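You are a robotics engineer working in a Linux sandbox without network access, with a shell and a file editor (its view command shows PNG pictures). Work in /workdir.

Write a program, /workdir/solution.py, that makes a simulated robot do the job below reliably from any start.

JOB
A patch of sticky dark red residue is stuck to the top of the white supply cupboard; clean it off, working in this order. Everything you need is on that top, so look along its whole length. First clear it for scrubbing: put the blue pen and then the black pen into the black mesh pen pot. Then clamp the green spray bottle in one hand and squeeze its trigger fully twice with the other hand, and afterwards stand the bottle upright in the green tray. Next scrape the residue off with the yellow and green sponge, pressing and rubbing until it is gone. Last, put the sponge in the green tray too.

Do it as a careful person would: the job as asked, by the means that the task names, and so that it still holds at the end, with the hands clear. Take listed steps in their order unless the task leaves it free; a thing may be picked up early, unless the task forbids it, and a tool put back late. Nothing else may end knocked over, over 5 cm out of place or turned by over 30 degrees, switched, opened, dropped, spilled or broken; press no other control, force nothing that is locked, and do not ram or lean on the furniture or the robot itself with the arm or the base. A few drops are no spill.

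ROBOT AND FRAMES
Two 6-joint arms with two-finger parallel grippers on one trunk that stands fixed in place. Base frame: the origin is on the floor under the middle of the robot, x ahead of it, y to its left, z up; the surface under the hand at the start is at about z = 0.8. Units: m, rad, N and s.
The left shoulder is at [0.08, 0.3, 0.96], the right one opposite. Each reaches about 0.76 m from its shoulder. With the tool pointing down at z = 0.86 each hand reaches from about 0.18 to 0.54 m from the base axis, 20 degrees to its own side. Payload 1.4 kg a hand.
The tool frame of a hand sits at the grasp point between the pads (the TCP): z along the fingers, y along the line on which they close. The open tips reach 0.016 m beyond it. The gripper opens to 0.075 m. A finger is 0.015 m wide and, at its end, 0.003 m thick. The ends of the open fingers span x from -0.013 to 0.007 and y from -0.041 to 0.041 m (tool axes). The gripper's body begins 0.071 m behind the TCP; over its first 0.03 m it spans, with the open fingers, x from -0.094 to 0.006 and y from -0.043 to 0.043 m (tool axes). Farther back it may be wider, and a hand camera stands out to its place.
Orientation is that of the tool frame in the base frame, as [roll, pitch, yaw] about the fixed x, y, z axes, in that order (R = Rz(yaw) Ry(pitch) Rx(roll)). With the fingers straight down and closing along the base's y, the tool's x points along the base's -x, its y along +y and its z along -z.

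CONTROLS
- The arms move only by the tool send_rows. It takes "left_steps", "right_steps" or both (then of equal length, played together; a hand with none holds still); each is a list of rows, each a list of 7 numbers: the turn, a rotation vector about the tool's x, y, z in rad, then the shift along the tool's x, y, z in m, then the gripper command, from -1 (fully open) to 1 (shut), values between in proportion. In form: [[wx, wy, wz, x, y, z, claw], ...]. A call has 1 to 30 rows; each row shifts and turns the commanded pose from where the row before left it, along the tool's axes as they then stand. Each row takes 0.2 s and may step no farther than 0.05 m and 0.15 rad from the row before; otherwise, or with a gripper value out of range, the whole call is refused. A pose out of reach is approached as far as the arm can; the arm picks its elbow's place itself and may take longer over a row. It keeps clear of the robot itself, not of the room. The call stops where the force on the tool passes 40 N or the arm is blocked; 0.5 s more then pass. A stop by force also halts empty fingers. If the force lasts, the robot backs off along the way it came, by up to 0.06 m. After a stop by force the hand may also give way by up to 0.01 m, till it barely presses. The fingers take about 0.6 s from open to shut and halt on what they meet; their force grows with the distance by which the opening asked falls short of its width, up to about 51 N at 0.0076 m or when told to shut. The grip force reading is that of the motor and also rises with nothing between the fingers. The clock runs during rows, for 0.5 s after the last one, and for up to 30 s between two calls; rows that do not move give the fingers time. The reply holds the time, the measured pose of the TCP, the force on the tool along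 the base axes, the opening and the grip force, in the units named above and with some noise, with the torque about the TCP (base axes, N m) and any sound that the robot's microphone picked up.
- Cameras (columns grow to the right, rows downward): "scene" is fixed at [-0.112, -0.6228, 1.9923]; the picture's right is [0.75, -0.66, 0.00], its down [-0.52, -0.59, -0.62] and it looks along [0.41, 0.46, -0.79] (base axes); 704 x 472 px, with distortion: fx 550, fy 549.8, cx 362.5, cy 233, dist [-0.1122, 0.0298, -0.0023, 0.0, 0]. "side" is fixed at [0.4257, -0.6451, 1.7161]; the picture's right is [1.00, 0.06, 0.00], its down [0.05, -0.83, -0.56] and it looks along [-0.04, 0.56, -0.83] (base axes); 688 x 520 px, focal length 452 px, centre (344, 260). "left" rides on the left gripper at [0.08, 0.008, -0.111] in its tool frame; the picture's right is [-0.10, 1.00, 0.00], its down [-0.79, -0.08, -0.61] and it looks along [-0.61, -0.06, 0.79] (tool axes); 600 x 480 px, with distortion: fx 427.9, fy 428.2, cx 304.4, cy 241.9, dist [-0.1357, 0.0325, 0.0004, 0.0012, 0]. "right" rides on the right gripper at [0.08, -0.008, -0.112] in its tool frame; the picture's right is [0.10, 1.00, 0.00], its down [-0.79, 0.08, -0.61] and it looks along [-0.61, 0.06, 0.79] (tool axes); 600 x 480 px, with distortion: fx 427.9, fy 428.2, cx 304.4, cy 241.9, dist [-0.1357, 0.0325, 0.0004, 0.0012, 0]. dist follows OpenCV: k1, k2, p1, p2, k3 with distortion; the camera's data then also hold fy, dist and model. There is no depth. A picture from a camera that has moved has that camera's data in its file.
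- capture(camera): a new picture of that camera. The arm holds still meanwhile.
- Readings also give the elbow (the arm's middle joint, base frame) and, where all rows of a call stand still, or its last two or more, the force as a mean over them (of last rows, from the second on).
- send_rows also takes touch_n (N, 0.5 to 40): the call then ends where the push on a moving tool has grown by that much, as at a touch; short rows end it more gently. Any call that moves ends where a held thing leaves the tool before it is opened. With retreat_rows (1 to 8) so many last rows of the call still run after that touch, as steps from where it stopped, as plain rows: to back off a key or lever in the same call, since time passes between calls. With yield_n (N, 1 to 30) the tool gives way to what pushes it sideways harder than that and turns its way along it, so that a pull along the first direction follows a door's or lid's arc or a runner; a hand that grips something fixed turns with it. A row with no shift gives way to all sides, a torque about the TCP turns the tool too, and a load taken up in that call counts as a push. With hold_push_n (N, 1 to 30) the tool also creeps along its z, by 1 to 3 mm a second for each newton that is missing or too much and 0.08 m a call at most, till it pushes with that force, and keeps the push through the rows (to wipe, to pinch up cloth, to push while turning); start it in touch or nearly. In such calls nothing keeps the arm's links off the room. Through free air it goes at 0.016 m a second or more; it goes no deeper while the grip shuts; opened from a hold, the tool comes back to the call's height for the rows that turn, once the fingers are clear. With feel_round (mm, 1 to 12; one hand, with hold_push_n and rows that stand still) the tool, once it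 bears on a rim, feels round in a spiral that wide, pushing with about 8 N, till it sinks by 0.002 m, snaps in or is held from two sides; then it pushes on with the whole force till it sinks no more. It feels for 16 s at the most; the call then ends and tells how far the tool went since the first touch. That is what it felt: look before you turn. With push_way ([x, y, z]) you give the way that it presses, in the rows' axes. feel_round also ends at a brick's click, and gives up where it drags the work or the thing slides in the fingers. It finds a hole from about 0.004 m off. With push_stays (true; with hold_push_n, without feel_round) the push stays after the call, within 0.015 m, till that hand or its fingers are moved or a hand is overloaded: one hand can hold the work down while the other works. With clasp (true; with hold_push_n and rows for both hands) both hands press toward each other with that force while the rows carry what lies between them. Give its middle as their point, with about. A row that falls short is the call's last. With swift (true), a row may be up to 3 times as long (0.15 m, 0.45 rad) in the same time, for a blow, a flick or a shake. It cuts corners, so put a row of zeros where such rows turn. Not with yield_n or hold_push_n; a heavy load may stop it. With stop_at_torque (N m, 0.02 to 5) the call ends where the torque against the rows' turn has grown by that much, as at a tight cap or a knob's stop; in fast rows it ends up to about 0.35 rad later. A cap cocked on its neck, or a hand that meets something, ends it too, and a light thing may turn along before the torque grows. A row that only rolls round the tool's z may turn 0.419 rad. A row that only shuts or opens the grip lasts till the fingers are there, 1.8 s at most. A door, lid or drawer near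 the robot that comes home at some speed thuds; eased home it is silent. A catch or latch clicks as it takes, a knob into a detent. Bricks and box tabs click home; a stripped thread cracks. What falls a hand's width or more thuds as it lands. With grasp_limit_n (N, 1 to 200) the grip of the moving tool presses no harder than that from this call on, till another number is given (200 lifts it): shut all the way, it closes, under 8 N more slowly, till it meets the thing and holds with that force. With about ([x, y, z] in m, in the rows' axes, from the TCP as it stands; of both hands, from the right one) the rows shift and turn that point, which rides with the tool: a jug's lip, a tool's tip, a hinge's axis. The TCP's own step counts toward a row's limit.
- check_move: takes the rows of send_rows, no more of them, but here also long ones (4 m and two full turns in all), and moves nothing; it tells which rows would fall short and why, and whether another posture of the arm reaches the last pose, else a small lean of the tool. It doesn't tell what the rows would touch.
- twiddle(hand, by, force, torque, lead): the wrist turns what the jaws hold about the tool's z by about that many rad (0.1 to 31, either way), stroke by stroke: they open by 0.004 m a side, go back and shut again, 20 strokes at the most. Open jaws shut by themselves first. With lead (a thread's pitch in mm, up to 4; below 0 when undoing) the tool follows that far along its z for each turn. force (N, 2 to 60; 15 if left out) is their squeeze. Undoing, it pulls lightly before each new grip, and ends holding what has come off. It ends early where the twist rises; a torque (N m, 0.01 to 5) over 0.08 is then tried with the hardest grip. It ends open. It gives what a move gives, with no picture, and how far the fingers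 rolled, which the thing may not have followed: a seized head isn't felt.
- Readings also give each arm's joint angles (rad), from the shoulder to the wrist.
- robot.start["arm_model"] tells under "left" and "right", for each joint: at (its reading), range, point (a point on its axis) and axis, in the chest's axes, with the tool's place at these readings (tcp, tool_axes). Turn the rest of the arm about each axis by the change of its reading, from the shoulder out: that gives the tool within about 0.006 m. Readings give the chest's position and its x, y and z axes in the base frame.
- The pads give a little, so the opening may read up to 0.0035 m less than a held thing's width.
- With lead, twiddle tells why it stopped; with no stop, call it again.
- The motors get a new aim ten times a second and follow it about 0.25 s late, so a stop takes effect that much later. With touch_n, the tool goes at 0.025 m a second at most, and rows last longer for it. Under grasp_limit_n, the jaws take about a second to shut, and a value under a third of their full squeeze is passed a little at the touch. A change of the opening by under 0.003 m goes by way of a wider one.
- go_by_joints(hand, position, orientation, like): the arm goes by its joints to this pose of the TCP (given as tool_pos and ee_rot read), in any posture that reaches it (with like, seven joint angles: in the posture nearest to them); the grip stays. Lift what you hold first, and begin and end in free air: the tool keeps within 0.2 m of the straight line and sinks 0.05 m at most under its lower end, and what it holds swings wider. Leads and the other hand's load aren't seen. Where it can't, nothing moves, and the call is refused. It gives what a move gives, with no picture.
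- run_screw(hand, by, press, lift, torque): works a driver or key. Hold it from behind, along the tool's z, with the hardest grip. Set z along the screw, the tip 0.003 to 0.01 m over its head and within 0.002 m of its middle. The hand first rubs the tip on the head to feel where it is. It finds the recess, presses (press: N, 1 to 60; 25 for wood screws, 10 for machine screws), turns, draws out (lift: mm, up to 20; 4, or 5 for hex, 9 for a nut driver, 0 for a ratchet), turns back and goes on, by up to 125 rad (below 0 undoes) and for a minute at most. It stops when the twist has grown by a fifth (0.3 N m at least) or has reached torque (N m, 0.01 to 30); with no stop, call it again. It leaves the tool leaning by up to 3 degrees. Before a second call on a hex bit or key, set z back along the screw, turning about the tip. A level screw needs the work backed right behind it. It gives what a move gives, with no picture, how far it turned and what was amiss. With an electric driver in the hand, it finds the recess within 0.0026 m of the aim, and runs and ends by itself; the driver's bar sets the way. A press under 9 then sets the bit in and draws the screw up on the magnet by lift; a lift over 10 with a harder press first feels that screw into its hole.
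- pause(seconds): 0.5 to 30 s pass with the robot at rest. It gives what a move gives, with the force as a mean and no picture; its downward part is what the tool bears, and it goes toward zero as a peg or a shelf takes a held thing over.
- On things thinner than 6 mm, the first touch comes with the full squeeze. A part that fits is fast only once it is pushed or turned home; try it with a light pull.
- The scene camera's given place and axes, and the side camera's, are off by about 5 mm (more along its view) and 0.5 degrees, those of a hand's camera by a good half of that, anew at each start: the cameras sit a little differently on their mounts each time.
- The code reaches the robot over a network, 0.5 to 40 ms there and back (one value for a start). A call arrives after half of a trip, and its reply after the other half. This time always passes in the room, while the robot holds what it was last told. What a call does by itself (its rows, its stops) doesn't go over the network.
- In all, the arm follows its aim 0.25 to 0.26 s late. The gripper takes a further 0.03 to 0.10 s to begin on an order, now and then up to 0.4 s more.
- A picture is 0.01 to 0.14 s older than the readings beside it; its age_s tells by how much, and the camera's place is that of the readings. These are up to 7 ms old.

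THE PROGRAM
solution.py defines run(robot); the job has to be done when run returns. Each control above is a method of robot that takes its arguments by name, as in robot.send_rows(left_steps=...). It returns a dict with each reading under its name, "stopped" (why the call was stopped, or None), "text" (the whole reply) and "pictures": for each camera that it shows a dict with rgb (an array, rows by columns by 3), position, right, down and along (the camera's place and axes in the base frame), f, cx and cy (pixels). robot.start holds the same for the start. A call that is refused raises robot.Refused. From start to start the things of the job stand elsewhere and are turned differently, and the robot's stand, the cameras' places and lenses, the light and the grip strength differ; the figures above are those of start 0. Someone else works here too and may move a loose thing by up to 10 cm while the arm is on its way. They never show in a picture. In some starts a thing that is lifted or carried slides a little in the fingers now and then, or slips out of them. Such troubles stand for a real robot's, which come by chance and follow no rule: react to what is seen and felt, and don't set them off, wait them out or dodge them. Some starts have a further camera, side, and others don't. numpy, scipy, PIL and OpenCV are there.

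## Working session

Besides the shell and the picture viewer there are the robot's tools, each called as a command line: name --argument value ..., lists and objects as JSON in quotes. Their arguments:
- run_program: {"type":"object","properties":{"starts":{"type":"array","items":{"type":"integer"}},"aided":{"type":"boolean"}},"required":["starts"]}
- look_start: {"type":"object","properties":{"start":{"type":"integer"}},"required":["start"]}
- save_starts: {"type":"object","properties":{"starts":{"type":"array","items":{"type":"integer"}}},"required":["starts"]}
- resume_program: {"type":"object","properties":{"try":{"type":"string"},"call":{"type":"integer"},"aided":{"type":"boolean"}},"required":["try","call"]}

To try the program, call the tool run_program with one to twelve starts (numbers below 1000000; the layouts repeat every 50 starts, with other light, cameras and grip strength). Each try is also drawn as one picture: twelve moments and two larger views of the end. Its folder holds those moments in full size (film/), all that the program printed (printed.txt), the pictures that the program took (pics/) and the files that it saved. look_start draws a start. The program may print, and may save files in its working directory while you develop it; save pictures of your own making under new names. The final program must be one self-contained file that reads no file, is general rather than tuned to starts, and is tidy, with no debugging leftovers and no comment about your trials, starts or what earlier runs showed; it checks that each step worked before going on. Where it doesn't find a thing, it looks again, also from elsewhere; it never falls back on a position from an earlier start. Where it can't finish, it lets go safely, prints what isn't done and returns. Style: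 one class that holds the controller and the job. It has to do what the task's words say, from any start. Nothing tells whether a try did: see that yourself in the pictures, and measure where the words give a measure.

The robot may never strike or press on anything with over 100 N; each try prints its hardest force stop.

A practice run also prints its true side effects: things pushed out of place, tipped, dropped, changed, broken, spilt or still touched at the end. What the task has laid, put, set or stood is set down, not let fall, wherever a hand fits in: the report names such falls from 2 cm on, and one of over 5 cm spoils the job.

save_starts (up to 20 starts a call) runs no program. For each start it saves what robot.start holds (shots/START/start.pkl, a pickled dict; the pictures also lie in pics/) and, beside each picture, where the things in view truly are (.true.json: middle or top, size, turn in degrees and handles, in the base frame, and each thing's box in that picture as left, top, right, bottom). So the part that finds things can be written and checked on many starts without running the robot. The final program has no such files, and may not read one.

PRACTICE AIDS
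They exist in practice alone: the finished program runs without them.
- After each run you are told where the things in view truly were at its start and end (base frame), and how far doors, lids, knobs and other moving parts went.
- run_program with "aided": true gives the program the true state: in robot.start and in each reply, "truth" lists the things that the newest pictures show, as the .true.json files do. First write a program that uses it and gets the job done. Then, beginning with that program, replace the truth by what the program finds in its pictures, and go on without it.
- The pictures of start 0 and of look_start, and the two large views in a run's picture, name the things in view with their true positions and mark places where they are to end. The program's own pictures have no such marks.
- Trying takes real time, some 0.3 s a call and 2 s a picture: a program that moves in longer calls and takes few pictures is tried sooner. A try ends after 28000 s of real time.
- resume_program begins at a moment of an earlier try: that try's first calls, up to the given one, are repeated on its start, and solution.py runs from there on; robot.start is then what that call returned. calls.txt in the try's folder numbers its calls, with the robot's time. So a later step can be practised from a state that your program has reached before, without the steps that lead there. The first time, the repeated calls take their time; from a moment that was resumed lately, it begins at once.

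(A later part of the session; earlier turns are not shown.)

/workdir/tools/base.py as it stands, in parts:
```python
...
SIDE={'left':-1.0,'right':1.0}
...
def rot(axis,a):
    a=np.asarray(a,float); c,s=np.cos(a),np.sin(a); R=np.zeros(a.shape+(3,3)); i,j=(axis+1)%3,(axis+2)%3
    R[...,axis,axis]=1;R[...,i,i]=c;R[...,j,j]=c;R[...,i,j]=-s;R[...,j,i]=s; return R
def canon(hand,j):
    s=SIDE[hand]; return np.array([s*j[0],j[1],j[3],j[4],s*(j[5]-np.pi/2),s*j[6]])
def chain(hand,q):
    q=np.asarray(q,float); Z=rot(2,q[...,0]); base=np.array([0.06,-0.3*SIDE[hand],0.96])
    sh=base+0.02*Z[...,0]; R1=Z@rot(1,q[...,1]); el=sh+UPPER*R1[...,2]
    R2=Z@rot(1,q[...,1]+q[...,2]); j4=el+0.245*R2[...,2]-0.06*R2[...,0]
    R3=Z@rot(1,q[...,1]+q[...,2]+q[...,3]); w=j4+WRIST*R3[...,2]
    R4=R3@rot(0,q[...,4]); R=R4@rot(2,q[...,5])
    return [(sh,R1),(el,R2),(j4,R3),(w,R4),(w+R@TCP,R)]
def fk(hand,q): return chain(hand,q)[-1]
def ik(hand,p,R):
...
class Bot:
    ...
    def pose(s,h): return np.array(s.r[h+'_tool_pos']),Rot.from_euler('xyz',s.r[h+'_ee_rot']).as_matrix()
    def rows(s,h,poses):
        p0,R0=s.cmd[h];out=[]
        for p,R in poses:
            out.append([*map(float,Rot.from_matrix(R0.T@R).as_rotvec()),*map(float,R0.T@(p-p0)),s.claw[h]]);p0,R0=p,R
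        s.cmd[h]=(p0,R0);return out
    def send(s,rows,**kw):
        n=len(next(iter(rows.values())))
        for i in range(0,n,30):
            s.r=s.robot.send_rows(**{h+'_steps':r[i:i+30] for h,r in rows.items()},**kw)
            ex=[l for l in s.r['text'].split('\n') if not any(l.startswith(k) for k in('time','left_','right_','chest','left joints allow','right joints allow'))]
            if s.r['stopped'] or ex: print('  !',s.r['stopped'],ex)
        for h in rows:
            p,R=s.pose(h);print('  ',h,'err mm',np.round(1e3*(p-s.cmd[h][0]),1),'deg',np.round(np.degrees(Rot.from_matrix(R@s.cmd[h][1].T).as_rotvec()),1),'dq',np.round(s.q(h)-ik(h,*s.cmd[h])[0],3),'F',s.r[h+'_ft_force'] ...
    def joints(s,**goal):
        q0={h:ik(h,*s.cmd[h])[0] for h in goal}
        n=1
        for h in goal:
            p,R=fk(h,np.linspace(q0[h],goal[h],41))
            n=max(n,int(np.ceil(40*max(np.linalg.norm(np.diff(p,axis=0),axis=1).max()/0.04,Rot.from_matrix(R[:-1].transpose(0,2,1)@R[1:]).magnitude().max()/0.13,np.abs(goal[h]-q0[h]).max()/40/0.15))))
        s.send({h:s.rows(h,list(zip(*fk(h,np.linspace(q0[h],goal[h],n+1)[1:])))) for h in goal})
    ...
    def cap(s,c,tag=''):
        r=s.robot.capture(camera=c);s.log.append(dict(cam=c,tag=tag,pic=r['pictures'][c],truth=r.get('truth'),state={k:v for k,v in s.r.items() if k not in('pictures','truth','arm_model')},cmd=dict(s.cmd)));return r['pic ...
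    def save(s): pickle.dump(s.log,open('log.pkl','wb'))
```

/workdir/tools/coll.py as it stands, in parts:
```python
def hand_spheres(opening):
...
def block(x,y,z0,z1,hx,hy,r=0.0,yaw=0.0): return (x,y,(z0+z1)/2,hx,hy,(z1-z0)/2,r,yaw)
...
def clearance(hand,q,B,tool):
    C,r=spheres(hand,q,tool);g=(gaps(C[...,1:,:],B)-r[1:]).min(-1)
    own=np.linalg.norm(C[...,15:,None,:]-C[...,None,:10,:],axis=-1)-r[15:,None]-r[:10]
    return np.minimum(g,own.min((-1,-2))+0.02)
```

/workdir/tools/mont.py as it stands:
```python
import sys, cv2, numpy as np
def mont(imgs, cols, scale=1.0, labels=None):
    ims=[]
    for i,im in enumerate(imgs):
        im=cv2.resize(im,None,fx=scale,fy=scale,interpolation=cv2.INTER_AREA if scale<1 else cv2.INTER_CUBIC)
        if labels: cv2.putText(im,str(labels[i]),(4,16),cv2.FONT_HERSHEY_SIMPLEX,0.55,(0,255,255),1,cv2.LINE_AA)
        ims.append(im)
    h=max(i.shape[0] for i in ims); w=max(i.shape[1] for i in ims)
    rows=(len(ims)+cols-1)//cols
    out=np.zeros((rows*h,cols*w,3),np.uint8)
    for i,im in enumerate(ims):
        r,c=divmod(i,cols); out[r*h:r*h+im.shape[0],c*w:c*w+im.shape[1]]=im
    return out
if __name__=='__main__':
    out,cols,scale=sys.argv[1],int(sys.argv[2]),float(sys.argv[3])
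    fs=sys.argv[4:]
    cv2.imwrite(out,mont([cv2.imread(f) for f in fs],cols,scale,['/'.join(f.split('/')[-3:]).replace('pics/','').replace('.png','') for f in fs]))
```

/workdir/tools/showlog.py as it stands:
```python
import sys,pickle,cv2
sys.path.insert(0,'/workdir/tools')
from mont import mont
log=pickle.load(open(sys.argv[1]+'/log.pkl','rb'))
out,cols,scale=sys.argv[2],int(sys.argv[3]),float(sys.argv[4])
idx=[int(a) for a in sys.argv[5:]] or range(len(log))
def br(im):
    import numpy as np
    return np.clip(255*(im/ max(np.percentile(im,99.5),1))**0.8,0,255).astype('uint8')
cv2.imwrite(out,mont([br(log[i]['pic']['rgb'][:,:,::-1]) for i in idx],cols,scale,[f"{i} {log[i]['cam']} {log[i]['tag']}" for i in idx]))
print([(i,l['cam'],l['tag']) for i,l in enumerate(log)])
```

```bash
cd /workdir; export OMP_NUM_THREADS=1; (python3 tools/fit2.py runs/005_start0 > view/f0.txt; cp view/a.png view/f0.png) & (sleep 20; python3 tools/fit2.py runs/005_start3 > view/f3.txt; cp view/a.png view/f3.png); wait; python3 tools/fit2.py runs/005_start9 > view/f9.txt; cat > tools/fit3.py <<'EOF'
import sys;sys.path.insert(0,'/workdir/tools')
from fit2 import *
np.set_printoptions(precision=1,suppress=True,linewidth=200)
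def data(run,h):
    log=pickle.load(open(f'runs/{run}/log.pkl','rb'));fit=pickle.load(open(f'view/fit_{run}.pkl','rb'));D=[]
    for i,l in enumerate(log):
        if l['cam']==h and l['tag']!='start':
            q=canon(h,l['state'][h+'_joint angles']);D.append((i,q,fit[i],l))
    return D
def cam(h,q):
    p,R=fk(h,q);return p+R@[.08,0,-.112],R
def design(h,q,kinds):
    c,R=cam(h,q);cols=[]
    def col(w,o): return np.r_[w,np.cross(w,c-o)]
    J=[]
    for k in range(6):
        dq=np.zeros(6);dq[k]=1e-5;c2,R2=cam(h,q+dq);J.append(np.r_[Rot.from_matrix(R2@R.T).as_rotvec(),c2-c]/1e-5)
    if 'j' in kinds: cols+=J
    if 't' in kinds: cols+=[col(R[:,k],fk(h,q)[0]) for k in range(3)]
    if 'p' in kinds: cols+=[np.r_[0,0,0,R[:,k]]*0.15 for k in range(3)]
    if 'b' in kinds: cols+=[col(np.eye(3)[k],np.array([0.06,-.3*SIDE[h],.9])) for k in range(2)]
    if 'w' in kinds: cols+=[col(np.eye(3)[k],fk(h,q)[0]) for k in range(3)]
    if 'g' in kinds:
        def U(q):
            ch=chain(h,q);return 1.2*(ch[0][0][2]+ch[1][0][2])/2+1.0*(ch[1][0][2]+ch[2][0][2])/2+0.8*ch[3][0][2]+0.7*(ch[4][0]+ch[4][1]@[-.044,0,-.1])[2]
        for k in(1,2,3,4):
            dq=np.zeros(6);dq[k]=1e-5;tau=-(U(q+dq)-U(q))/1e-5*9.8;cols.append(J[k]*tau/(4 if k<3 else 1))
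    return np.array(cols).T
if __name__=='__main__':
  for run in('005_start0','005_start3','005_start9'):
    for h in SIDE:
        D=data(run,h);W=np.array([1/.006]*3+[1/.003]*3)
        for kinds in('j','tp','jtp','jtpg','jtpgb'):
            A=np.array([design(h,d[1],kinds) for d in D]);y=np.array([d[2] for d in D]);w=np.ones(len(D))
            for it in range(20):
                M=(A*W[:,None]*w[:,None,None]).reshape(-1,A.shape[2]);x=np.linalg.solve(M.T@M+np.eye(A.shape[2])/0.04**2,M.T@(y*W*w[:,None]).ravel())
                r=y-A@x;w=1/np.sqrt(1+((r*W)**2).mean(1)**2/4)
            print(run,h,kinds,'med deg %.2f mm %.1f'%(np.degrees(np.median(np.linalg.norm(r[:,:3],axis=1))),1e3*np.median(np.linalg.norm(r[:,3:],axis=1))),np.degrees(x))
EOF
python3 tools/fit3.py; head -22 view/f3.txt
```

```text
005_start0 left j med deg 0.94 mm 6.0 [ 0.1  0.5  0.1  1.2 -1.4  1.2]
005_start0 left tp med deg 2.69 mm 8.7 [-1.4 -0.6 -0.1 -1.1  0.6  0.3]
005_start0 left jtp med deg 0.68 mm 5.9 [ 0.1  0.4 -0.   1.5 -1.4  0.5 -0.1 -0.7  0.7 -0.3 -0.5  0.1]
005_start0 left jtpg med deg 0.59 mm 6.2 [ 0.1  0.6 -1.4  1.3 -1.4  0.5 -0.2 -0.6  0.6 -0.3 -0.3  0.1 -0.1  0.9  0.3 -0.7]
005_start0 left jtpgb med deg 0.48 mm 6.8 [ 0.1  1.1 -1.   1.2 -1.3  0.5 -0.2 -0.6  0.6 -0.4 -0.4  0.4 -0.  -0.7 -0.   0.6  0.5  0.3]
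005_start0 right j med deg 0.96 mm 17.6 [-0.7 -3.4  1.3 -2.2 -1.8 -2.3]
005_start0 right tp med deg 5.39 mm 14.9 [-1.5 -4.7 -2.4 -0.  -1.8 -3.2]
005_start0 right jtp med deg 0.73 mm 12.7 [-0.6 -2.6  3.3 -4.9 -1.8 -1.4 -0.2 -0.5 -1.   1.3 -1.5 -5.1]
005_start0 right jtpg med deg 0.86 mm 12.1 [-0.6 -2.7  1.2 -4.7 -1.8 -1.4 -0.3 -0.4 -1.   1.1 -1.5 -5.4  0.1  1.7 -0.6 -0.6]
005_start0 right jtpgb med deg 0.54 mm 7.6 [-0.4 -1.6  1.3 -5.  -1.4 -1.6 -0.2 -0.2 -1.1  0.5 -1.5 -5.1  0.5 -1.4  0.2  1.6 -0.4  1.6]
005_start3 left j med deg 0.84 mm 8.5 [ 0.3  0.1 -0.4  0.1  1.1  3.9]
005_start3 left tp med deg 0.89 mm 7.5 [ 0.5 -0.4  3.8 -1.4  1.  -0.7]
005_start3 left jtp med deg 0.69 mm 7.1 [ 0.2 -0.1  0.4 -0.4  0.9  2.1  0.1 -0.2  1.8 -1.3  0.9 -1. ]
005_start3 left jtpg med deg 0.68 mm 7.0 [ 0.2 -0.5 -0.4 -0.5  0.8  2.1  0.2 -0.3  1.8 -1.4  1.  -0.9  0.1  0.7  0.2 -0.8]
005_start3 left jtpgb med deg 0.48 mm 5.8 [ 0.4  0.5 -0.5 -0.5  1.3  2.   0.2 -0.1  1.7 -1.5  1.2 -0.5  0.2 -1.2  0.1  0.8  0.3  0.5]
005_start3 right j med deg 0.79 mm 12.1 [-0.4 -3.3  3.5 -3.4 -1.   2.2]
005_start3 right tp med deg 3.71 mm 14.3 [ 0.7 -2.4  1.4 -0.3 -0.2 -2.2]
005_start3 right jtp med deg 0.61 mm 10.0 [-0.2 -2.6  3.8 -4.5 -0.7  1.2 -0.7  0.2  1.1 -0.6  0.4 -3.5]
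005_start3 right jtpg med deg 0.60 mm 9.4 [-0.2 -3.1  2.5 -4.6 -0.7  1.2 -0.6  0.3  1.  -0.7  0.5 -3.5  0.1  1.2 -0.1 -1. ]
005_start3 right jtpgb med deg 0.53 mm 8.1 [-0.2 -2.   2.1 -4.4 -0.9  1.2 -0.4  0.1  1.  -0.6  0.8 -1.6  0.3 -1.9  0.4  1.4  0.2  2.3]
005_start9 left j med deg 1.01 mm 7.2 [-0.1  0.1  0.2  0.6 -0.3 -0.3]
005_start9 left tp med deg 1.14 mm 6.9 [-0.4 -0.2 -0.6  0.1  0.5 -0. ]
005_start9 left jtp med deg 0.81 mm 6.6 [-0.1  0.2  0.1  0.6 -0.3 -0.1 -0.2 -0.5 -0.2 -0.   0.4 -0.1]
005_start9 left jtpg med deg 0.65 mm 5.8 [-0.1  0.2 -1.3  1.  -0.2 -0.1 -0.2 -0.6 -0.2 -0.1  0.3  0.1  0.   1.1 -0.5 -1.4]
005_start9 left jtpgb med deg 0.69 mm 6.6 [-0.   0.7 -1.3  1.1 -0.1 -0.1 -0.3 -0.5 -0.2 -0.2  0.2  0.7  0.1 -0.9  0.1  0.9 -0.3  0.2]
005_start9 right j med deg 0.99 mm 7.4 [ 0.2 -0.9  1.5 -1.9  0.4  1. ]
005_start9 right tp med deg 1.25 mm 7.1 [ 0.1 -0.9  0.5 -0.   0.7  0.4]
005_start9 right jtp med deg 0.87 mm 6.9 [ 0.2 -1.   1.7 -1.8  0.5  0.5 -0.1 -0.4  0.4 -1.2  0.6  0.1]
005_start9 right jtpg med deg 0.71 mm 6.9 [-0.  -1.5  0.7 -1.9  0.3  0.5 -0.  -0.3  0.2 -1.3  0.8  0.   0.4  0.8  0.  -1.5]
005_start9 right jtpgb med deg 0.50 mm 5.5 [-0.  -0.4  0.7 -2.   0.2  0.5 -0.2 -0.2  0.3 -1.5  0.6  0.8  0.3 -1.3  0.3  0.8  0.3  0.7]
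0 left [-0.  -6.  -4.2] cam [-35.3  21.8   9.5] tcp [-24.1  15.9  18. ] -117 q [-0. 27. 93. 60. -0.  0.]
1 right [ 6.  -4.8 -3.7] cam [-7.8 -4.8 13.7] tcp [ 2.2  2.  21.2] -78 q [-0. 27. 93. 61.  0. -0.]
2 scene [-0.3 -0.   0.2] [-5.2 -7.2  3. ]
3 side [-0.2  0.   0.2] [-2.1  7.2 -9.5]
4 left [ 0.8 -0.9 -3.1] cam [-9.4  3.5  1.1] tcp [-5.7 -1.6  3.5] -293 q [ 35. -33. 112.  76.   8.   2.]
5 left [ 1.4 -1.6 -3.7] cam [-5.2 13.2 -5.7] tcp [-3.5  6.  -2. ] -274 q [-16. -26. 134.  33.   3. -41.]
6 left [ 1.3  0.2 -3.5] cam [7.2 2.2 3.7] tcp [ 2.7 -1.9  1.9] -362 q [-56.   1.  83.  76. -15. -12.]
7 left [ 2.   2.8 -1.7] cam [ 4.8 -6.8  4. ] tcp [ 0.4 -6.8 -1. ] -335 q [-46.  -7. 113.  69. -63.  34.]
8 left [ 2.8  2.2 -1.6] cam [  2.9 -16.1  -1.1] tcp [ -1.5 -11.4  -2.4] -400 q [-46. -27. 128.  57. -56.  99.]
9 left [ 1.1 -0.1 -3.6] cam [8.2 1.6 3.1] tcp [ 4.9 -4.   2.2] -235 q [ 10.  -8. 126.  26.   1.  55.]
10 left [ 0.8 -4.3 -1.9] cam [14.5  4.6 -2.9] tcp [11.1  2.   1.8] -556 q [ 51.  16. 111.  81.  48. 107.]
11 left [-1.1 -3.8 -1.3] cam [10. -4. -1.] tcp [ 6.1 -4.2  3. ] -167 q [ -4. -12. 126.  60.  61.  61.]
12 left [ 1.6 -1.8 -2.8] cam [ 9.  -1.3  5. ] tcp [ 3.1 -1.6  1.8] -206 q [-27.  43.  63.  23.  23.  61.]
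13 left [ 3.1 -0.4 -3. ] cam [-6.3 -9.7  1.6] tcp [-8.5 -5.5 -1.3] -291 q [-52.  37.  35.  67. -34. 102.]
14 left [ 0.6  0.9 -3.5] cam [-1.7 -1.   4.1] tcp [-4.3 -5.1  2.6] -352 q [ 25. -33.  89.  83. -14.  97.]
15 left [-0.7 -4.6 -0.4] cam [-3.2 11.3 -9.8] tcp [-0.9 10.2 -1.3] -266 q [ 8. 46. 59. 82. 72. -0.]
16 left [ 0.2 -3.9 -0.6] cam [-3.3 -3.  -2.8] tcp [-2.8 -4.   4. ] -229 q [ 11.  -6. 132.  40.  68.  -5.]
17 left [ 2.2 -3.8 -1.1] cam [-14.3  -1.2 -14.1] tcp [-7.8  0.4 -7.1] -268 q [ 55. -25. 125.  59.  69. -75.]
18 left [ 1.  -3.2 -0.5] cam [-12.5  10.    2.8] tcp [-8.9 10.4  7.2] -305 q [  15.    9.  105.   15.   74. -100.]
19 left [ 0.4 -3.1 -2.5] cam [-9.3  4.9 -5.1] tcp [-4.9  3.  -2.1] -315 q [ -25.   36.   40.   69.   40. -100.]
20 left [ 1.   0.8 -3.1] cam [-12.3  -1.9   4.6] tcp [-7.8 -3.   5.8] -190 q [   1.  -32.  100.   71.  -14. -108.]
21 right [ 0.6 -2.4 -1.6] cam [-4.8 -2.1  1.3] tcp [-2.5 -5.4  7. ] -309 q [-40. -32. 137.  47. -28. -41.]
```

```bash
cd /workdir; cat > tools/exp3.py <<'EOF'
import cv2
def tool(heading,pitch,roll=0):
    h,p=np.radians(heading),np.radians(pitch)
    return rot(2,h)@rot(1,np.pi/2+p)@rot(2,np.radians(roll))
OFF={'left':(np.radians([0.1,0.5,0.1,1.2,-1.4,1.2]),np.zeros(3)),'right':(np.radians([-0.6,-2.6,3.3,-4.9,-2.0,-2.4]),np.radians([1.3,-1.5,-5.1])*.15)}
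def rq(h,p,R):
    q,m=ik(h,np.array(p)-R@OFF[h][1],R);assert m>0.02,(h,q,m);return q-OFF[h][0]
def line(b,h,p,R,**kw): b.line(h,*fk(h,rq(h,p,R)),**kw)
def grip(b,h,c,n=1,**kw):
    b.claw[h]=c;b.send({h:b.rows(h,[b.cmd[h]]*n)},**kw);print('grip',h,b.r[h+'_opening'],b.r[h+'_grasp_force'],b.r[h+'_ft_force'],[t for t in b.r['truth'] if 'spray' in t['name']][:0])
def run(robot):
    b=Bot(robot)
    b.send({h:b.rows(h,[(b.cmd[h][0]+[0,0,0.03*k],b.cmd[h][1]) for k in(1,2,3)]) for h in SIDE})
    hi=np.array([0,0,1.5,1.2,0,0.]);b.joints(left=hi,right=hi)
    g=np.array([0.4395,-0.1,1.009]);R=tool(0,40)
    b.joints(left=rq('left',g-0.09*R[:,2],R));b.cap('left','pre')
    line(b,'left',g,R,step=.02);b.cap('left','at')
    grip(b,'left',1);b.cap('left','grip')
    line(b,'left',g+[0,0,.03],R,step=.01);b.cap('left','lift')
    g=np.array([0.42,-0.03,1.04]);R=tool(-45,40)
    line(b,'left',g,R,step=.015)
    n=np.array([1,-1,0])/2**.5;t=g+n*0.015+[0,0,-0.047];S=tool(45,-5)
    b.joints(right=rq('right',t-0.1*S[:,2],S));b.cap('right','pre');b.cap('scene','pre')
    line(b,'right',t-0.04*S[:,2],S,step=.02);b.cap('right','near');b.cap('side','near');b.cap('left','near')
    for l in b.log: print([(t['name'][-7:],t['centre'],t.get('yaw'),t.get('tilt'),t.get('now')) for t in l['truth'] if 'spray' in t['name']])
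    b.save()
EOF
cat tools/base.py tools/coll.py tools/exp3.py > solution.py; python3 - <<'EOF'
exec(open('/workdir/solution.py').read())
g=np.array([0.4395,-0.1,1.009]);R=tool(0,40);print(rq('left',g-0.09*R[:,2],R),rq('left',g,R))
g=np.array([0.42,-0.03,1.04]);R=tool(-45,40);print(rq('left',g,R))
n=np.array([1,-1,0])/2**.5;t=g+n*0.015+[0,0,-0.047];S=tool(45,-5)
for d in(.1,.04,0): q=rq('right',t-d*S[:,2],S);print(q,clearance('right',q,[block(0.04,0,0,.89,.14,.45),block(.5,0,0,.8,.2,.5)],hand_spheres(.075)))
EOF
```

```text
[-1.08626601  0.68683233  0.66492002  1.25026097 -0.71957601 -0.90350305] [-0.96116253  0.74900506  0.81576708  0.94545461 -0.65362236 -0.76306826]
[-0.73263587  0.2233969   1.5323255   0.48252164  0.06618132  0.01411325]
[ 0.42006816 -0.06053273  2.8521337  -1.24127719 -0.33939445  0.07626193] 0.06253489400136572
[ 0.50451247  0.12681074  2.63067443 -1.20447041 -0.2553101   0.06801926] 0.06459514376204248
[ 0.54287064  0.23521517  2.47276058 -1.15399618 -0.21710922  0.06441729] 0.0668620529247729
```

run_program --starts '[0]' --aided true

```text
start 0: the program crashed; ended at 9 s after 8 calls; force stops 0; side effects: spray is still touched; picture: runs/006_start0/film.png
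truly, at the start (base frame, m): pen middle [0.406, 0.206, 0.805], turned 28.0 degrees; pen pot middle [0.664, 0.173, 0.849], turned 0.0 degrees; pen middle [0.372, 0.027, 0.805], turned 56.0 degrees; small spray bottle middle [0.448, -0.1, 0.912], turned -180.0 degrees; small spray bottle trigger middle [0.479, -0.1, 0.98], turned to -0.0 degrees (shut 0.0, open 20.0); returns tray top [0.624, -0.085, 0.803], turned 2.0 degrees; sponge middle [0.427, -0.447, 0.816]; returns tray middle [0.624, -0.085, 0.825], turned -178.0 degrees; packed tray middle [0.476, 0.5, 0.755], turned -90.0 degrees; whiteboard wiper middle [0.62, -0.4, 0.814], turned -180.0 degrees; right supply cupboard door middle [0.325, -0.299, 0.541], turned to 0.0 degrees (shut 0.0, open 108.0); left supply cupboard door middle [0.325, 0.099, 0.541], turned to 0.0 degrees (shut 0.0, open 108.0)
truly, at the end (base frame, m): pen middle [0.406, 0.206, 0.805], turned 28.0 degrees; pen pot middle [0.664, 0.173, 0.849], turned 0.0 degrees; pen middle [0.372, 0.027, 0.805], turned 56.0 degrees; small spray bottle middle [0.449, -0.102, 0.913], turned 180.0 degrees; small spray bottle trigger middle [0.479, -0.103, 0.98], turned to -0.0 degrees (shut 0.0, open 20.0); returns tray top [0.624, -0.085, 0.803], turned 2.0 degrees; sponge middle [0.427, -0.447, 0.816]; returns tray middle [0.624, -0.085, 0.825], turned -178.0 degrees; whiteboard wiper middle [0.62, -0.4, 0.814], turned -180.0 degrees
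truly, parts that move: small spray bottle trigger turns from 0 (shut) to 20 (open) degrees: -0 at the start, -0 to -0 on the way, -0 at the end; right supply cupboard door turns from 0 (shut) to 108 (open) degrees: 0 at the start, 0 to 0 on the way, 0 at the end; left supply cupboard door turns from 0 (shut) to 108 (open) degrees: 0 at the start, 0 to 0 on the way, 0 at the end
   left err mm [-1.3 -0.3 -5.5] deg [ 0.1  0.7 -0.1] dq [-0.001  0.007  0.014 -0.008 -0.003 -0.   ] F [-4.8, -0.5, -2.6]
   right err mm [ 0.1  0.5 -6.5] deg [-0.1  0.8  0.2] dq [ 0.002  0.013  0.012 -0.01   0.001 -0.001] F [-1.7, 0.6, -1.3]
   left err mm [-0.2  0.6 -0.1] deg [ 0.3  0.4 -0.1] dq [-0.     0.005 -0.006  0.008 -0.003  0.005] F [2.2, -0.6, 2.0]
   right err mm [ 1.1  0.1 -0. ] deg [-0.2  0.2  0.2] dq [ 0.002  0.009 -0.009  0.006  0.002 -0.003] F [5.7, 0.6, 4.2]
   left err mm [-0.9 -1.6  3.4] deg [-0.4  0.1 -0.4] dq [-0.001  0.009 -0.031  0.015  0.007  0.003] F [3.5, -5.5, 4.5]
   left err mm [-1.7  0.7  6.8] deg [-0.5 -0.1  0.2] dq [-0.002 -0.007 -0.015  0.017 -0.003 -0.008] F [0.0, -1.4, 2.6]
   left err mm [-1.6  0.5 -0.3] deg [ 0.2 -0.1 -0. ] dq [-0.002 -0.005  0.011 -0.003 -0.005  0.   ] F [-1.9, 3.2, -0.1]
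grip left 0.0236 50.6 [-1.9, 3.2, -0.1] []
Traceback (most recent call last):
  File "solution.py", line 111, in run
    line(b,'left',g+[0,0,.03],R,step=.01);b.cap('left','lift')
    ~~~~^^^^^^^^^^^^^^^^^^^^^^^^^^^^^^^^^
  File "solution.py", line 100, in line
    def line(b,h,p,R,**kw): b.line(h,*fk(h,rq(h,p,R)),**kw)
                                           ~~^^^^^^^
  File "solution.py", line 99, in rq
    q,m=ik(h,np.array(p)-R@OFF[h][1],R);assert m>0.02,(h,q,m);return q-OFF[h][0]
                                               ^^^^^^
AssertionError: ('left', array([-0.9594172 ,  0.84621388,  0.5323893 ,  1.1630395 , -0.67805697,
       -0.74212431]), np.float64(-0.0077817040593931575))
```

```bash
cd /workdir; python3 tools/showlog.py runs/006_start0 view/a.png 3 0.9; tail -3 runs/006_start0/calls.txt
```

```text
6 7.6 s capture
7 8.7 s send_rows
8 8.7 s captureTraceback (most recent call last):
  File "/workdir/tools/showlog.py", line 4, in <module>
    log=pickle.load(open(sys.argv[1]+'/log.pkl','rb'))
                    ~~~~^^^^^^^^^^^^^^^^^^^^^^^^^^^^^
FileNotFoundError: [Errno 2] No such file or directory: 'runs/006_start0/log.pkl'
```

View /workdir/view/a.png

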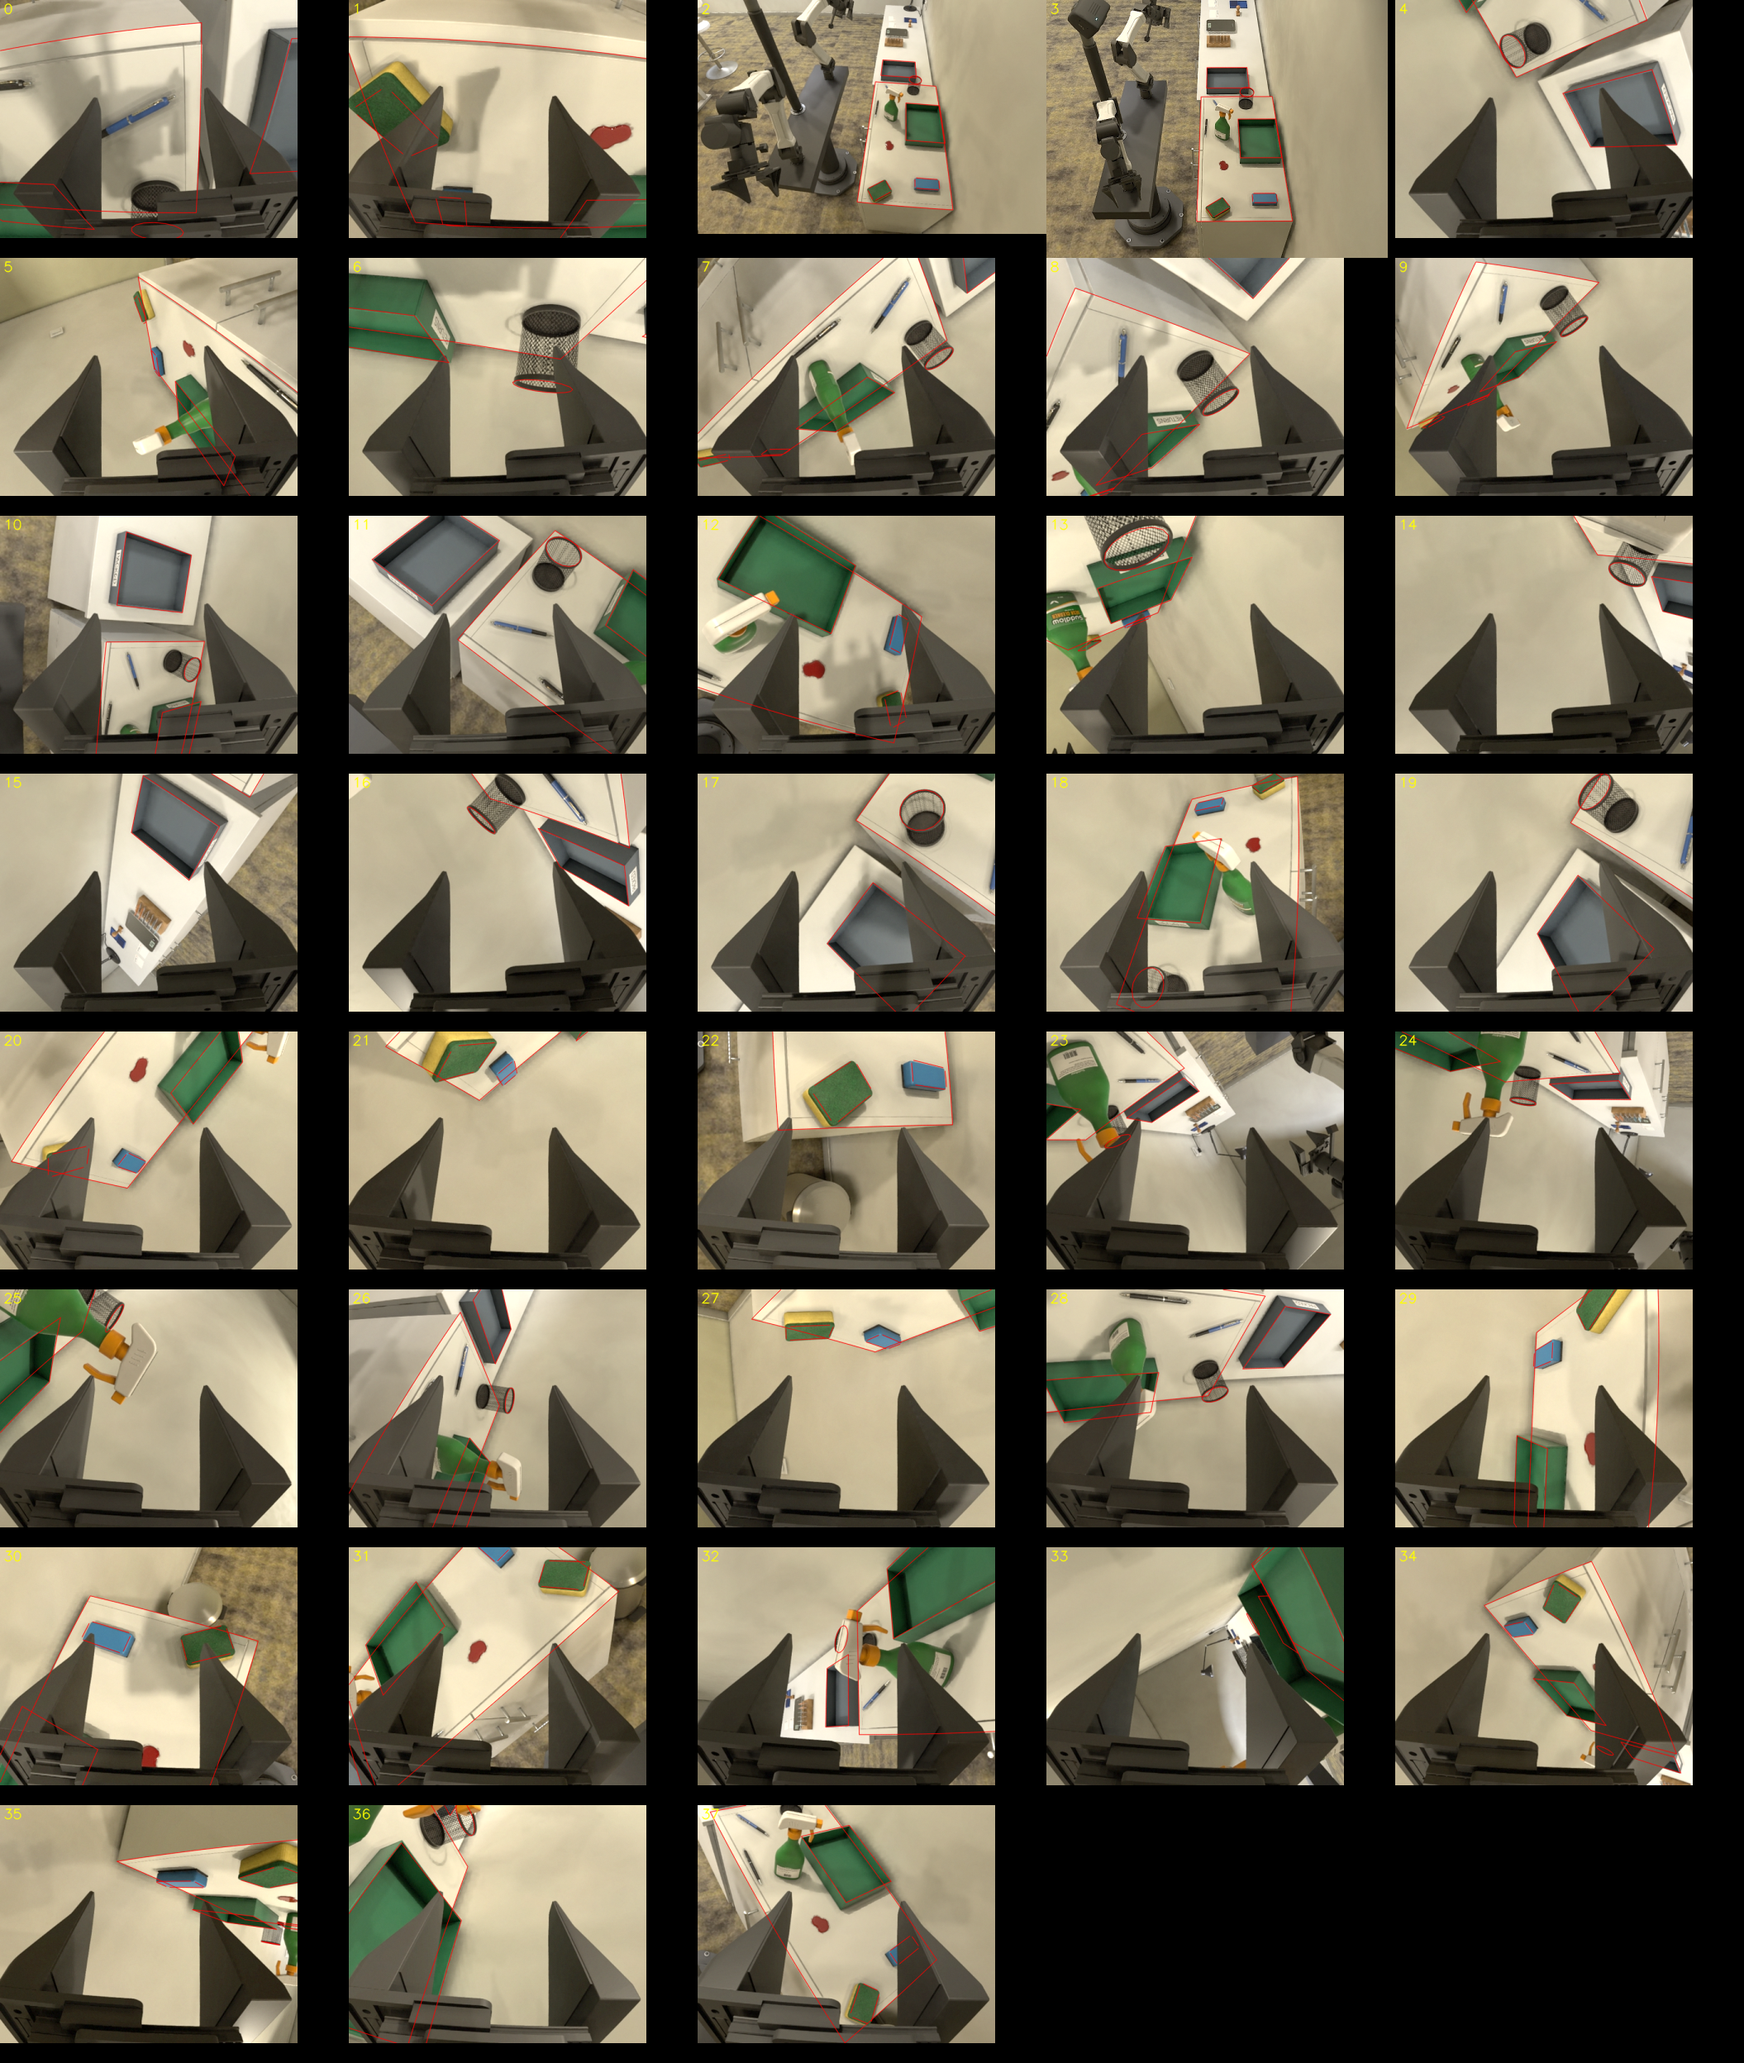

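```bash
cd /workdir; sed -i 's/g+\[0,0,.03\],R,step=.01/g+[-0.01,0.015,.02],R,step=.01/' tools/exp3.py; sed -i "s/^        for h in rows:$/        for h in (rows if VERB else ()):/; s/^SIDE=/VERB=0\nSIDE=/" tools/base.py; cat tools/base.py tools/coll.py tools/exp3.py > solution.py; rm view/a.png
```

```text
(no output)
```

run_program --starts '[0]' --aided true

```text
start 0: the program ran to its end; ended at 17 s after 18 calls; force stops 0; side effects: spray is still touched; picture: runs/007_start0/film.png
truly, at the start (base frame, m): pen middle [0.406, 0.206, 0.805], turned 28.0 degrees; pen pot middle [0.664, 0.173, 0.849], turned 0.0 degrees; pen middle [0.372, 0.027, 0.805], turned 56.0 degrees; small spray bottle middle [0.448, -0.1, 0.912], turned -180.0 degrees; small spray bottle trigger middle [0.479, -0.1, 0.98], turned to -0.0 degrees (shut 0.0, open 20.0); returns tray top [0.624, -0.085, 0.803], turned 2.0 degrees; sponge middle [0.427, -0.447, 0.816]; returns tray middle [0.624, -0.085, 0.825], turned -178.0 degrees; packed tray middle [0.476, 0.5, 0.755], turned -90.0 degrees; whiteboard wiper middle [0.62, -0.4, 0.814], turned -180.0 degrees; right supply cupboard door middle [0.325, -0.299, 0.541], turned to 0.0 degrees (shut 0.0, open 108.0); left supply cupboard door middle [0.325, 0.099, 0.541], turned to 0.0 degrees (shut 0.0, open 108.0)
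truly, at the end (base frame, m): pen middle [0.406, 0.206, 0.805], turned 28.0 degrees; pen pot middle [0.664, 0.173, 0.849], turned 0.0 degrees; pen middle [0.372, 0.027, 0.805], turned 56.0 degrees; small spray bottle middle [0.417, -0.028, 0.914], turned 136.0 degrees; small spray bottle trigger middle [0.444, -0.054, 0.978], turned to -0.0 degrees (shut 0.0, open 20.0); returns tray top [0.624, -0.085, 0.803], turned 2.0 degrees; sponge middle [0.427, -0.447, 0.816]; returns tray middle [0.624, -0.085, 0.825], turned -178.0 degrees; whiteboard wiper middle [0.62, -0.4, 0.814], turned -180.0 degrees
truly, parts that move: small spray bottle trigger turns from 0 (shut) to 20 (open) degrees: -0 at the start, -0 to -0 on the way, -0 at the end; right supply cupboard door turns from 0 (shut) to 108 (open) degrees: 0 at the start, 0 to 0 on the way, 0 at the end; left supply cupboard door turns from 0 (shut) to 108 (open) degrees: 0 at the start, 0 to 0 on the way, 0 at the end
grip left 0.0236 50.6 [-2.7, 4.3, -0.1] []
[(' bottle', [0.448, -0.1, 0.912], -180.0, 0, None), ('trigger', [0.479, -0.1, 0.98], None, None, -0.0)]
[(' bottle', [0.448, -0.1, 0.912], -180.0, 0, None), ('trigger', [0.479, -0.1, 0.98], None, None, -0.0)]
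[(' bottle', [0.448, -0.102, 0.913], 180.0, 1, None), ('trigger', [0.479, -0.103, 0.98], None, None, -0.0)]
[(' bottle', [0.44, -0.092, 0.913], 180.0, 2, None), ('trigger', [0.472, -0.093, 0.98], None, None, -0.0)]
[(' bottle', [0.414, -0.031, 0.914], 135.0, 6, None), ('trigger', [0.441, -0.057, 0.978], None, None, -0.0)]
[(' bottle', [0.414, -0.031, 0.914], 135.0, 6, None), ('trigger', [0.441, -0.057, 0.978], None, None, -0.0)]
[(' bottle', [0.417, -0.028, 0.914], 136.0, 6, None), ('trigger', [0.444, -0.054, 0.978], None, None, -0.0)]
[(' bottle', [0.417, -0.028, 0.914], 136.0, 6, None), ('trigger', [0.444, -0.054, 0.978], None, None, -0.0)]
[(' bottle', [0.417, -0.028, 0.914], 136.0, 6, None), ('trigger', [0.444, -0.054, 0.978], None, None, -0.0)]
```

```bash
cd /workdir; python3 tools/showlog.py runs/007_start0 view/a.png 3 0.8; tail -3 runs/007_start0/calls.txt
```

```text
[(0, 'left', 'pre'), (1, 'left', 'at'), (2, 'left', 'grip'), (3, 'left', 'lift'), (4, 'right', 'pre'), (5, 'scene', 'pre'), (6, 'right', 'near'), (7, 'side', 'near'), (8, 'left', 'near')]
16 17.1 s capture
17 17.2 s capture
18 17.2 s capture
```

View /workdir/view/a.png

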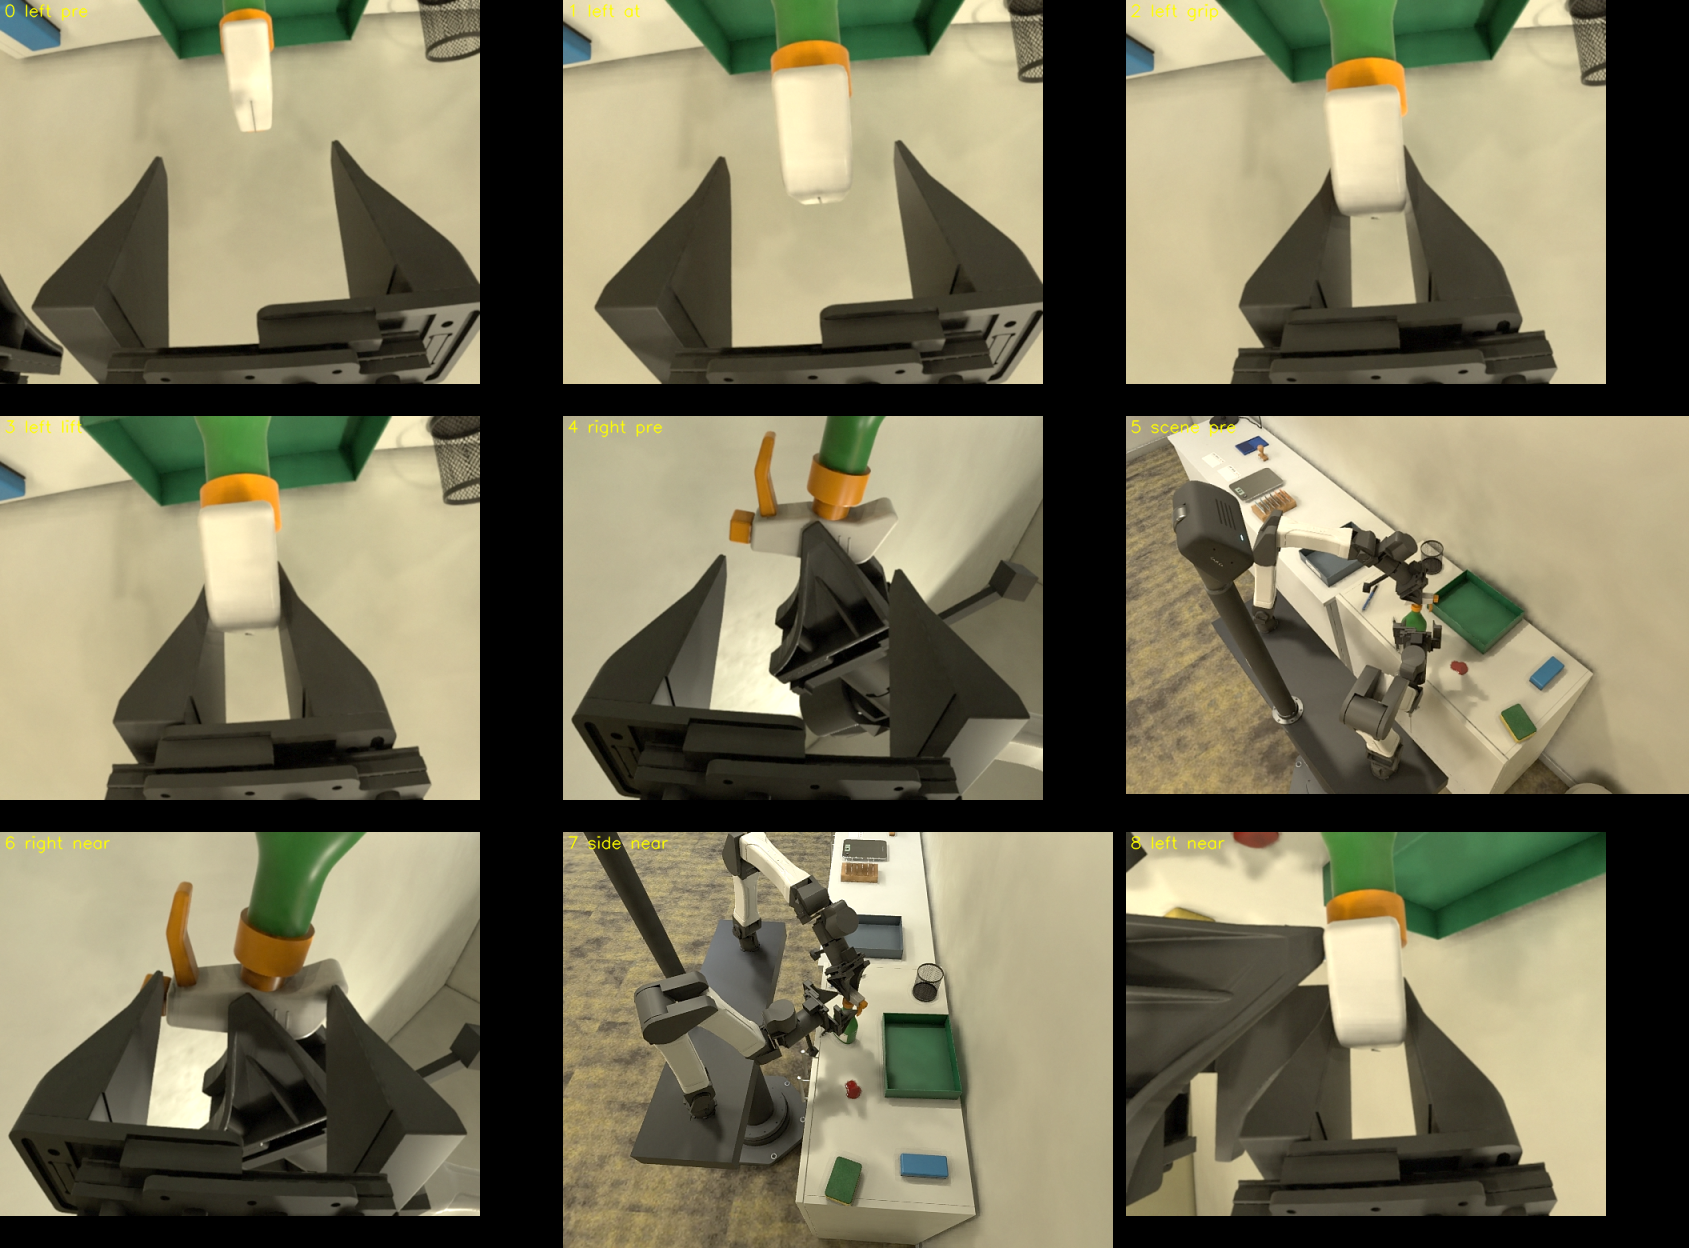

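```bash
cd /workdir; cat > /tmp/t.py <<'EOF'
import sys;sys.path.insert(0,'tools')
from base import *
np.set_printoptions(precision=3,suppress=True,linewidth=200)
log=pickle.load(open('runs/007_start0/log.pkl','rb'))
for l in log:
  for h in ('left',) if l['cam']!='right' else ('left','right'):
    s=l['state'];q=canon(h,s[h+'_joint angles'])
    print(l['tag'],h,s[h+'_tool_pos'],l['cmd'][h][0],q-ik(h,*l['cmd'][h])[0],s[h+'_ft_force'],s[h+'_torque'],s[h+'_opening'])
EOF
python3 /tmp/t.py
```

```text
pre left [0.3689, -0.1071, 1.0751] [ 0.369 -0.107  1.072] [ 0.002  0.001 -0.016  0.007  0.005  0.005] [2.4, -3.0, 3.5] [0.1, 0.12, -0.12] 0.0751
at left [0.4366, -0.1073, 1.0215] [ 0.439 -0.108  1.015] [-0.004 -0.011 -0.006  0.011 -0.005 -0.01 ] [-4.6, 6.2, -1.4] [-0.03, -0.03, 0.1] 0.0751
grip left [0.4362, -0.107, 1.0154] [ 0.439 -0.108  1.015] [-0.004 -0.007  0.008  0.006 -0.003 -0.001] [-2.7, 4.3, -0.1] [0.03, -0.01, 0.02] 0.0236
lift left [0.4295, -0.0975, 1.0169] [ 0.429 -0.093  1.035] [-0.003  0.033  0.006 -0.012 -0.    -0.006] [4.9, -8.0, -1.4] [-0.13, -0.23, 0.02] 0.0236
pre left [0.4128, -0.0343, 1.0208] [ 0.419 -0.037  1.048] [-0.004  0.039  0.011  0.035  0.002 -0.007] [5.2, -2.8, 0.3] [-0.16, -0.09, 0.02] 0.0236
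pre right [0.3792, -0.095, 0.9749] [ 0.378 -0.094  0.975] [-0.003 -0.004 -0.     0.005  0.001 -0.003] [0.6, -1.0, 2.9] [-0.01, 0.16, 0.06] 0.075
pre left [0.4128, -0.0343, 1.0208] [ 0.419 -0.037  1.048] [-0.004  0.039  0.011  0.035  0.002 -0.007] [5.2, -2.8, 0.3] [-0.16, -0.09, 0.02] 0.0236
near left [0.4142, -0.0324, 1.0207] [ 0.419 -0.037  1.048] [-0.     0.039  0.011  0.035 -0.001 -0.004] [4.4, -2.5, -1.2] [-0.22, -0.03, -0.06] 0.0236
near right [0.417, -0.0522, 0.9735] [ 0.42  -0.05   0.977] [-0.004 -0.001  0.015 -0.004 -0.004  0.005] [-4.5, -4.4, 0.5] [0.08, -0.09, 0.1] 0.075
near left [0.4142, -0.0324, 1.0207] [ 0.419 -0.037  1.048] [-0.     0.039  0.011  0.035 -0.001 -0.004] [4.4, -2.5, -1.2] [-0.22, -0.03, -0.06] 0.0236
near left [0.4142, -0.0324, 1.0207] [ 0.419 -0.037  1.048] [-0.     0.039  0.011  0.035 -0.001 -0.004] [4.4, -2.5, -1.2] [-0.22, -0.03, -0.06] 0.0236
```

```bash
cd /workdir; cat > tools/exp4.py <<'EOF'
exec_=0
def settle(b,h,qd,n=4,tol=0.0015):
    for i in range(n):
        e=qd-b.q(h);d=fk(h,qd)[0]-b.pose(h)[0]
        print('  settle',h,np.round(d*1e3,1),np.round(e,3),'bias',np.round(ik(h,*b.cmd[h])[0]-b.q(h),3),b.r[h+'_ft_force'])
        if np.linalg.norm(d)<tol: break
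        b.line(h,*fk(h,ik(h,*b.cmd[h])[0]+e),step=.01)
def line(b,h,p,R,**kw):
    b.line(h,*fk(h,rq(h,p,R)+ik(h,*b.cmd[h])[0]-b.des.get(h,b.q(h))),**kw);b.des[h]=rq(h,p,R)
def run(robot):
  b=Bot(robot);b.des={}
  try:
    b.send({h:b.rows(h,[(b.cmd[h][0]+[0,0,0.03*k],b.cmd[h][1]) for k in(1,2,3)]) for h in SIDE})
    hi=np.array([0,0,1.5,1.2,0,0.]);b.joints(left=hi,right=hi)
    g=np.array([0.4395,-0.1,1.009]);R=tool(0,35)
    b.joints(left=rq('left',g-0.09*R[:,2],R))
    line(b,'left',g,R,step=.02);settle(b,'left',b.des['left'])
    grip(b,'left',1)
    line(b,'left',g+[-0.02,0.03,.03],R,step=.01);settle(b,'left',b.des['left']);b.cap('left','lift')
    g=np.array([0.42,-0.03,1.04]);R=tool(-45,35)
    line(b,'left',g,R,step=.015);settle(b,'left',b.des['left'])
    n=np.array([1,-1,0])/2**.5;t=g+n*0.015+[0,0,-0.05];S=tool(45,-5)
    b.joints(right=rq('right',t-0.1*S[:,2],S));b.cap('right','pre')
    line(b,'right',t-0.045*S[:,2],S,step=.02);settle(b,'right',b.des['right']);b.cap('right','near');b.cap('left','near')
    line(b,'right',t-0.006*S[:,2],S,step=.01);settle(b,'right',b.des['right']);b.cap('right','at');b.cap('left','at')
    for c in (-.6,-.4,-.2,1,-1):
        grip(b,'right',c,3);b.cap('right',str(c))
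  finally:
    for l in b.log: print(l['tag'],[(t['centre'],t.get('yaw'),t.get('tilt')) if 'now' not in t else t['now'] for t in l['truth'] if 'spray' in t['name']])
    b.save()
EOF
cat tools/base.py tools/coll.py tools/exp3.py tools/exp4.py > solution.py; rm view/a.png
```

```text
(no output)
```

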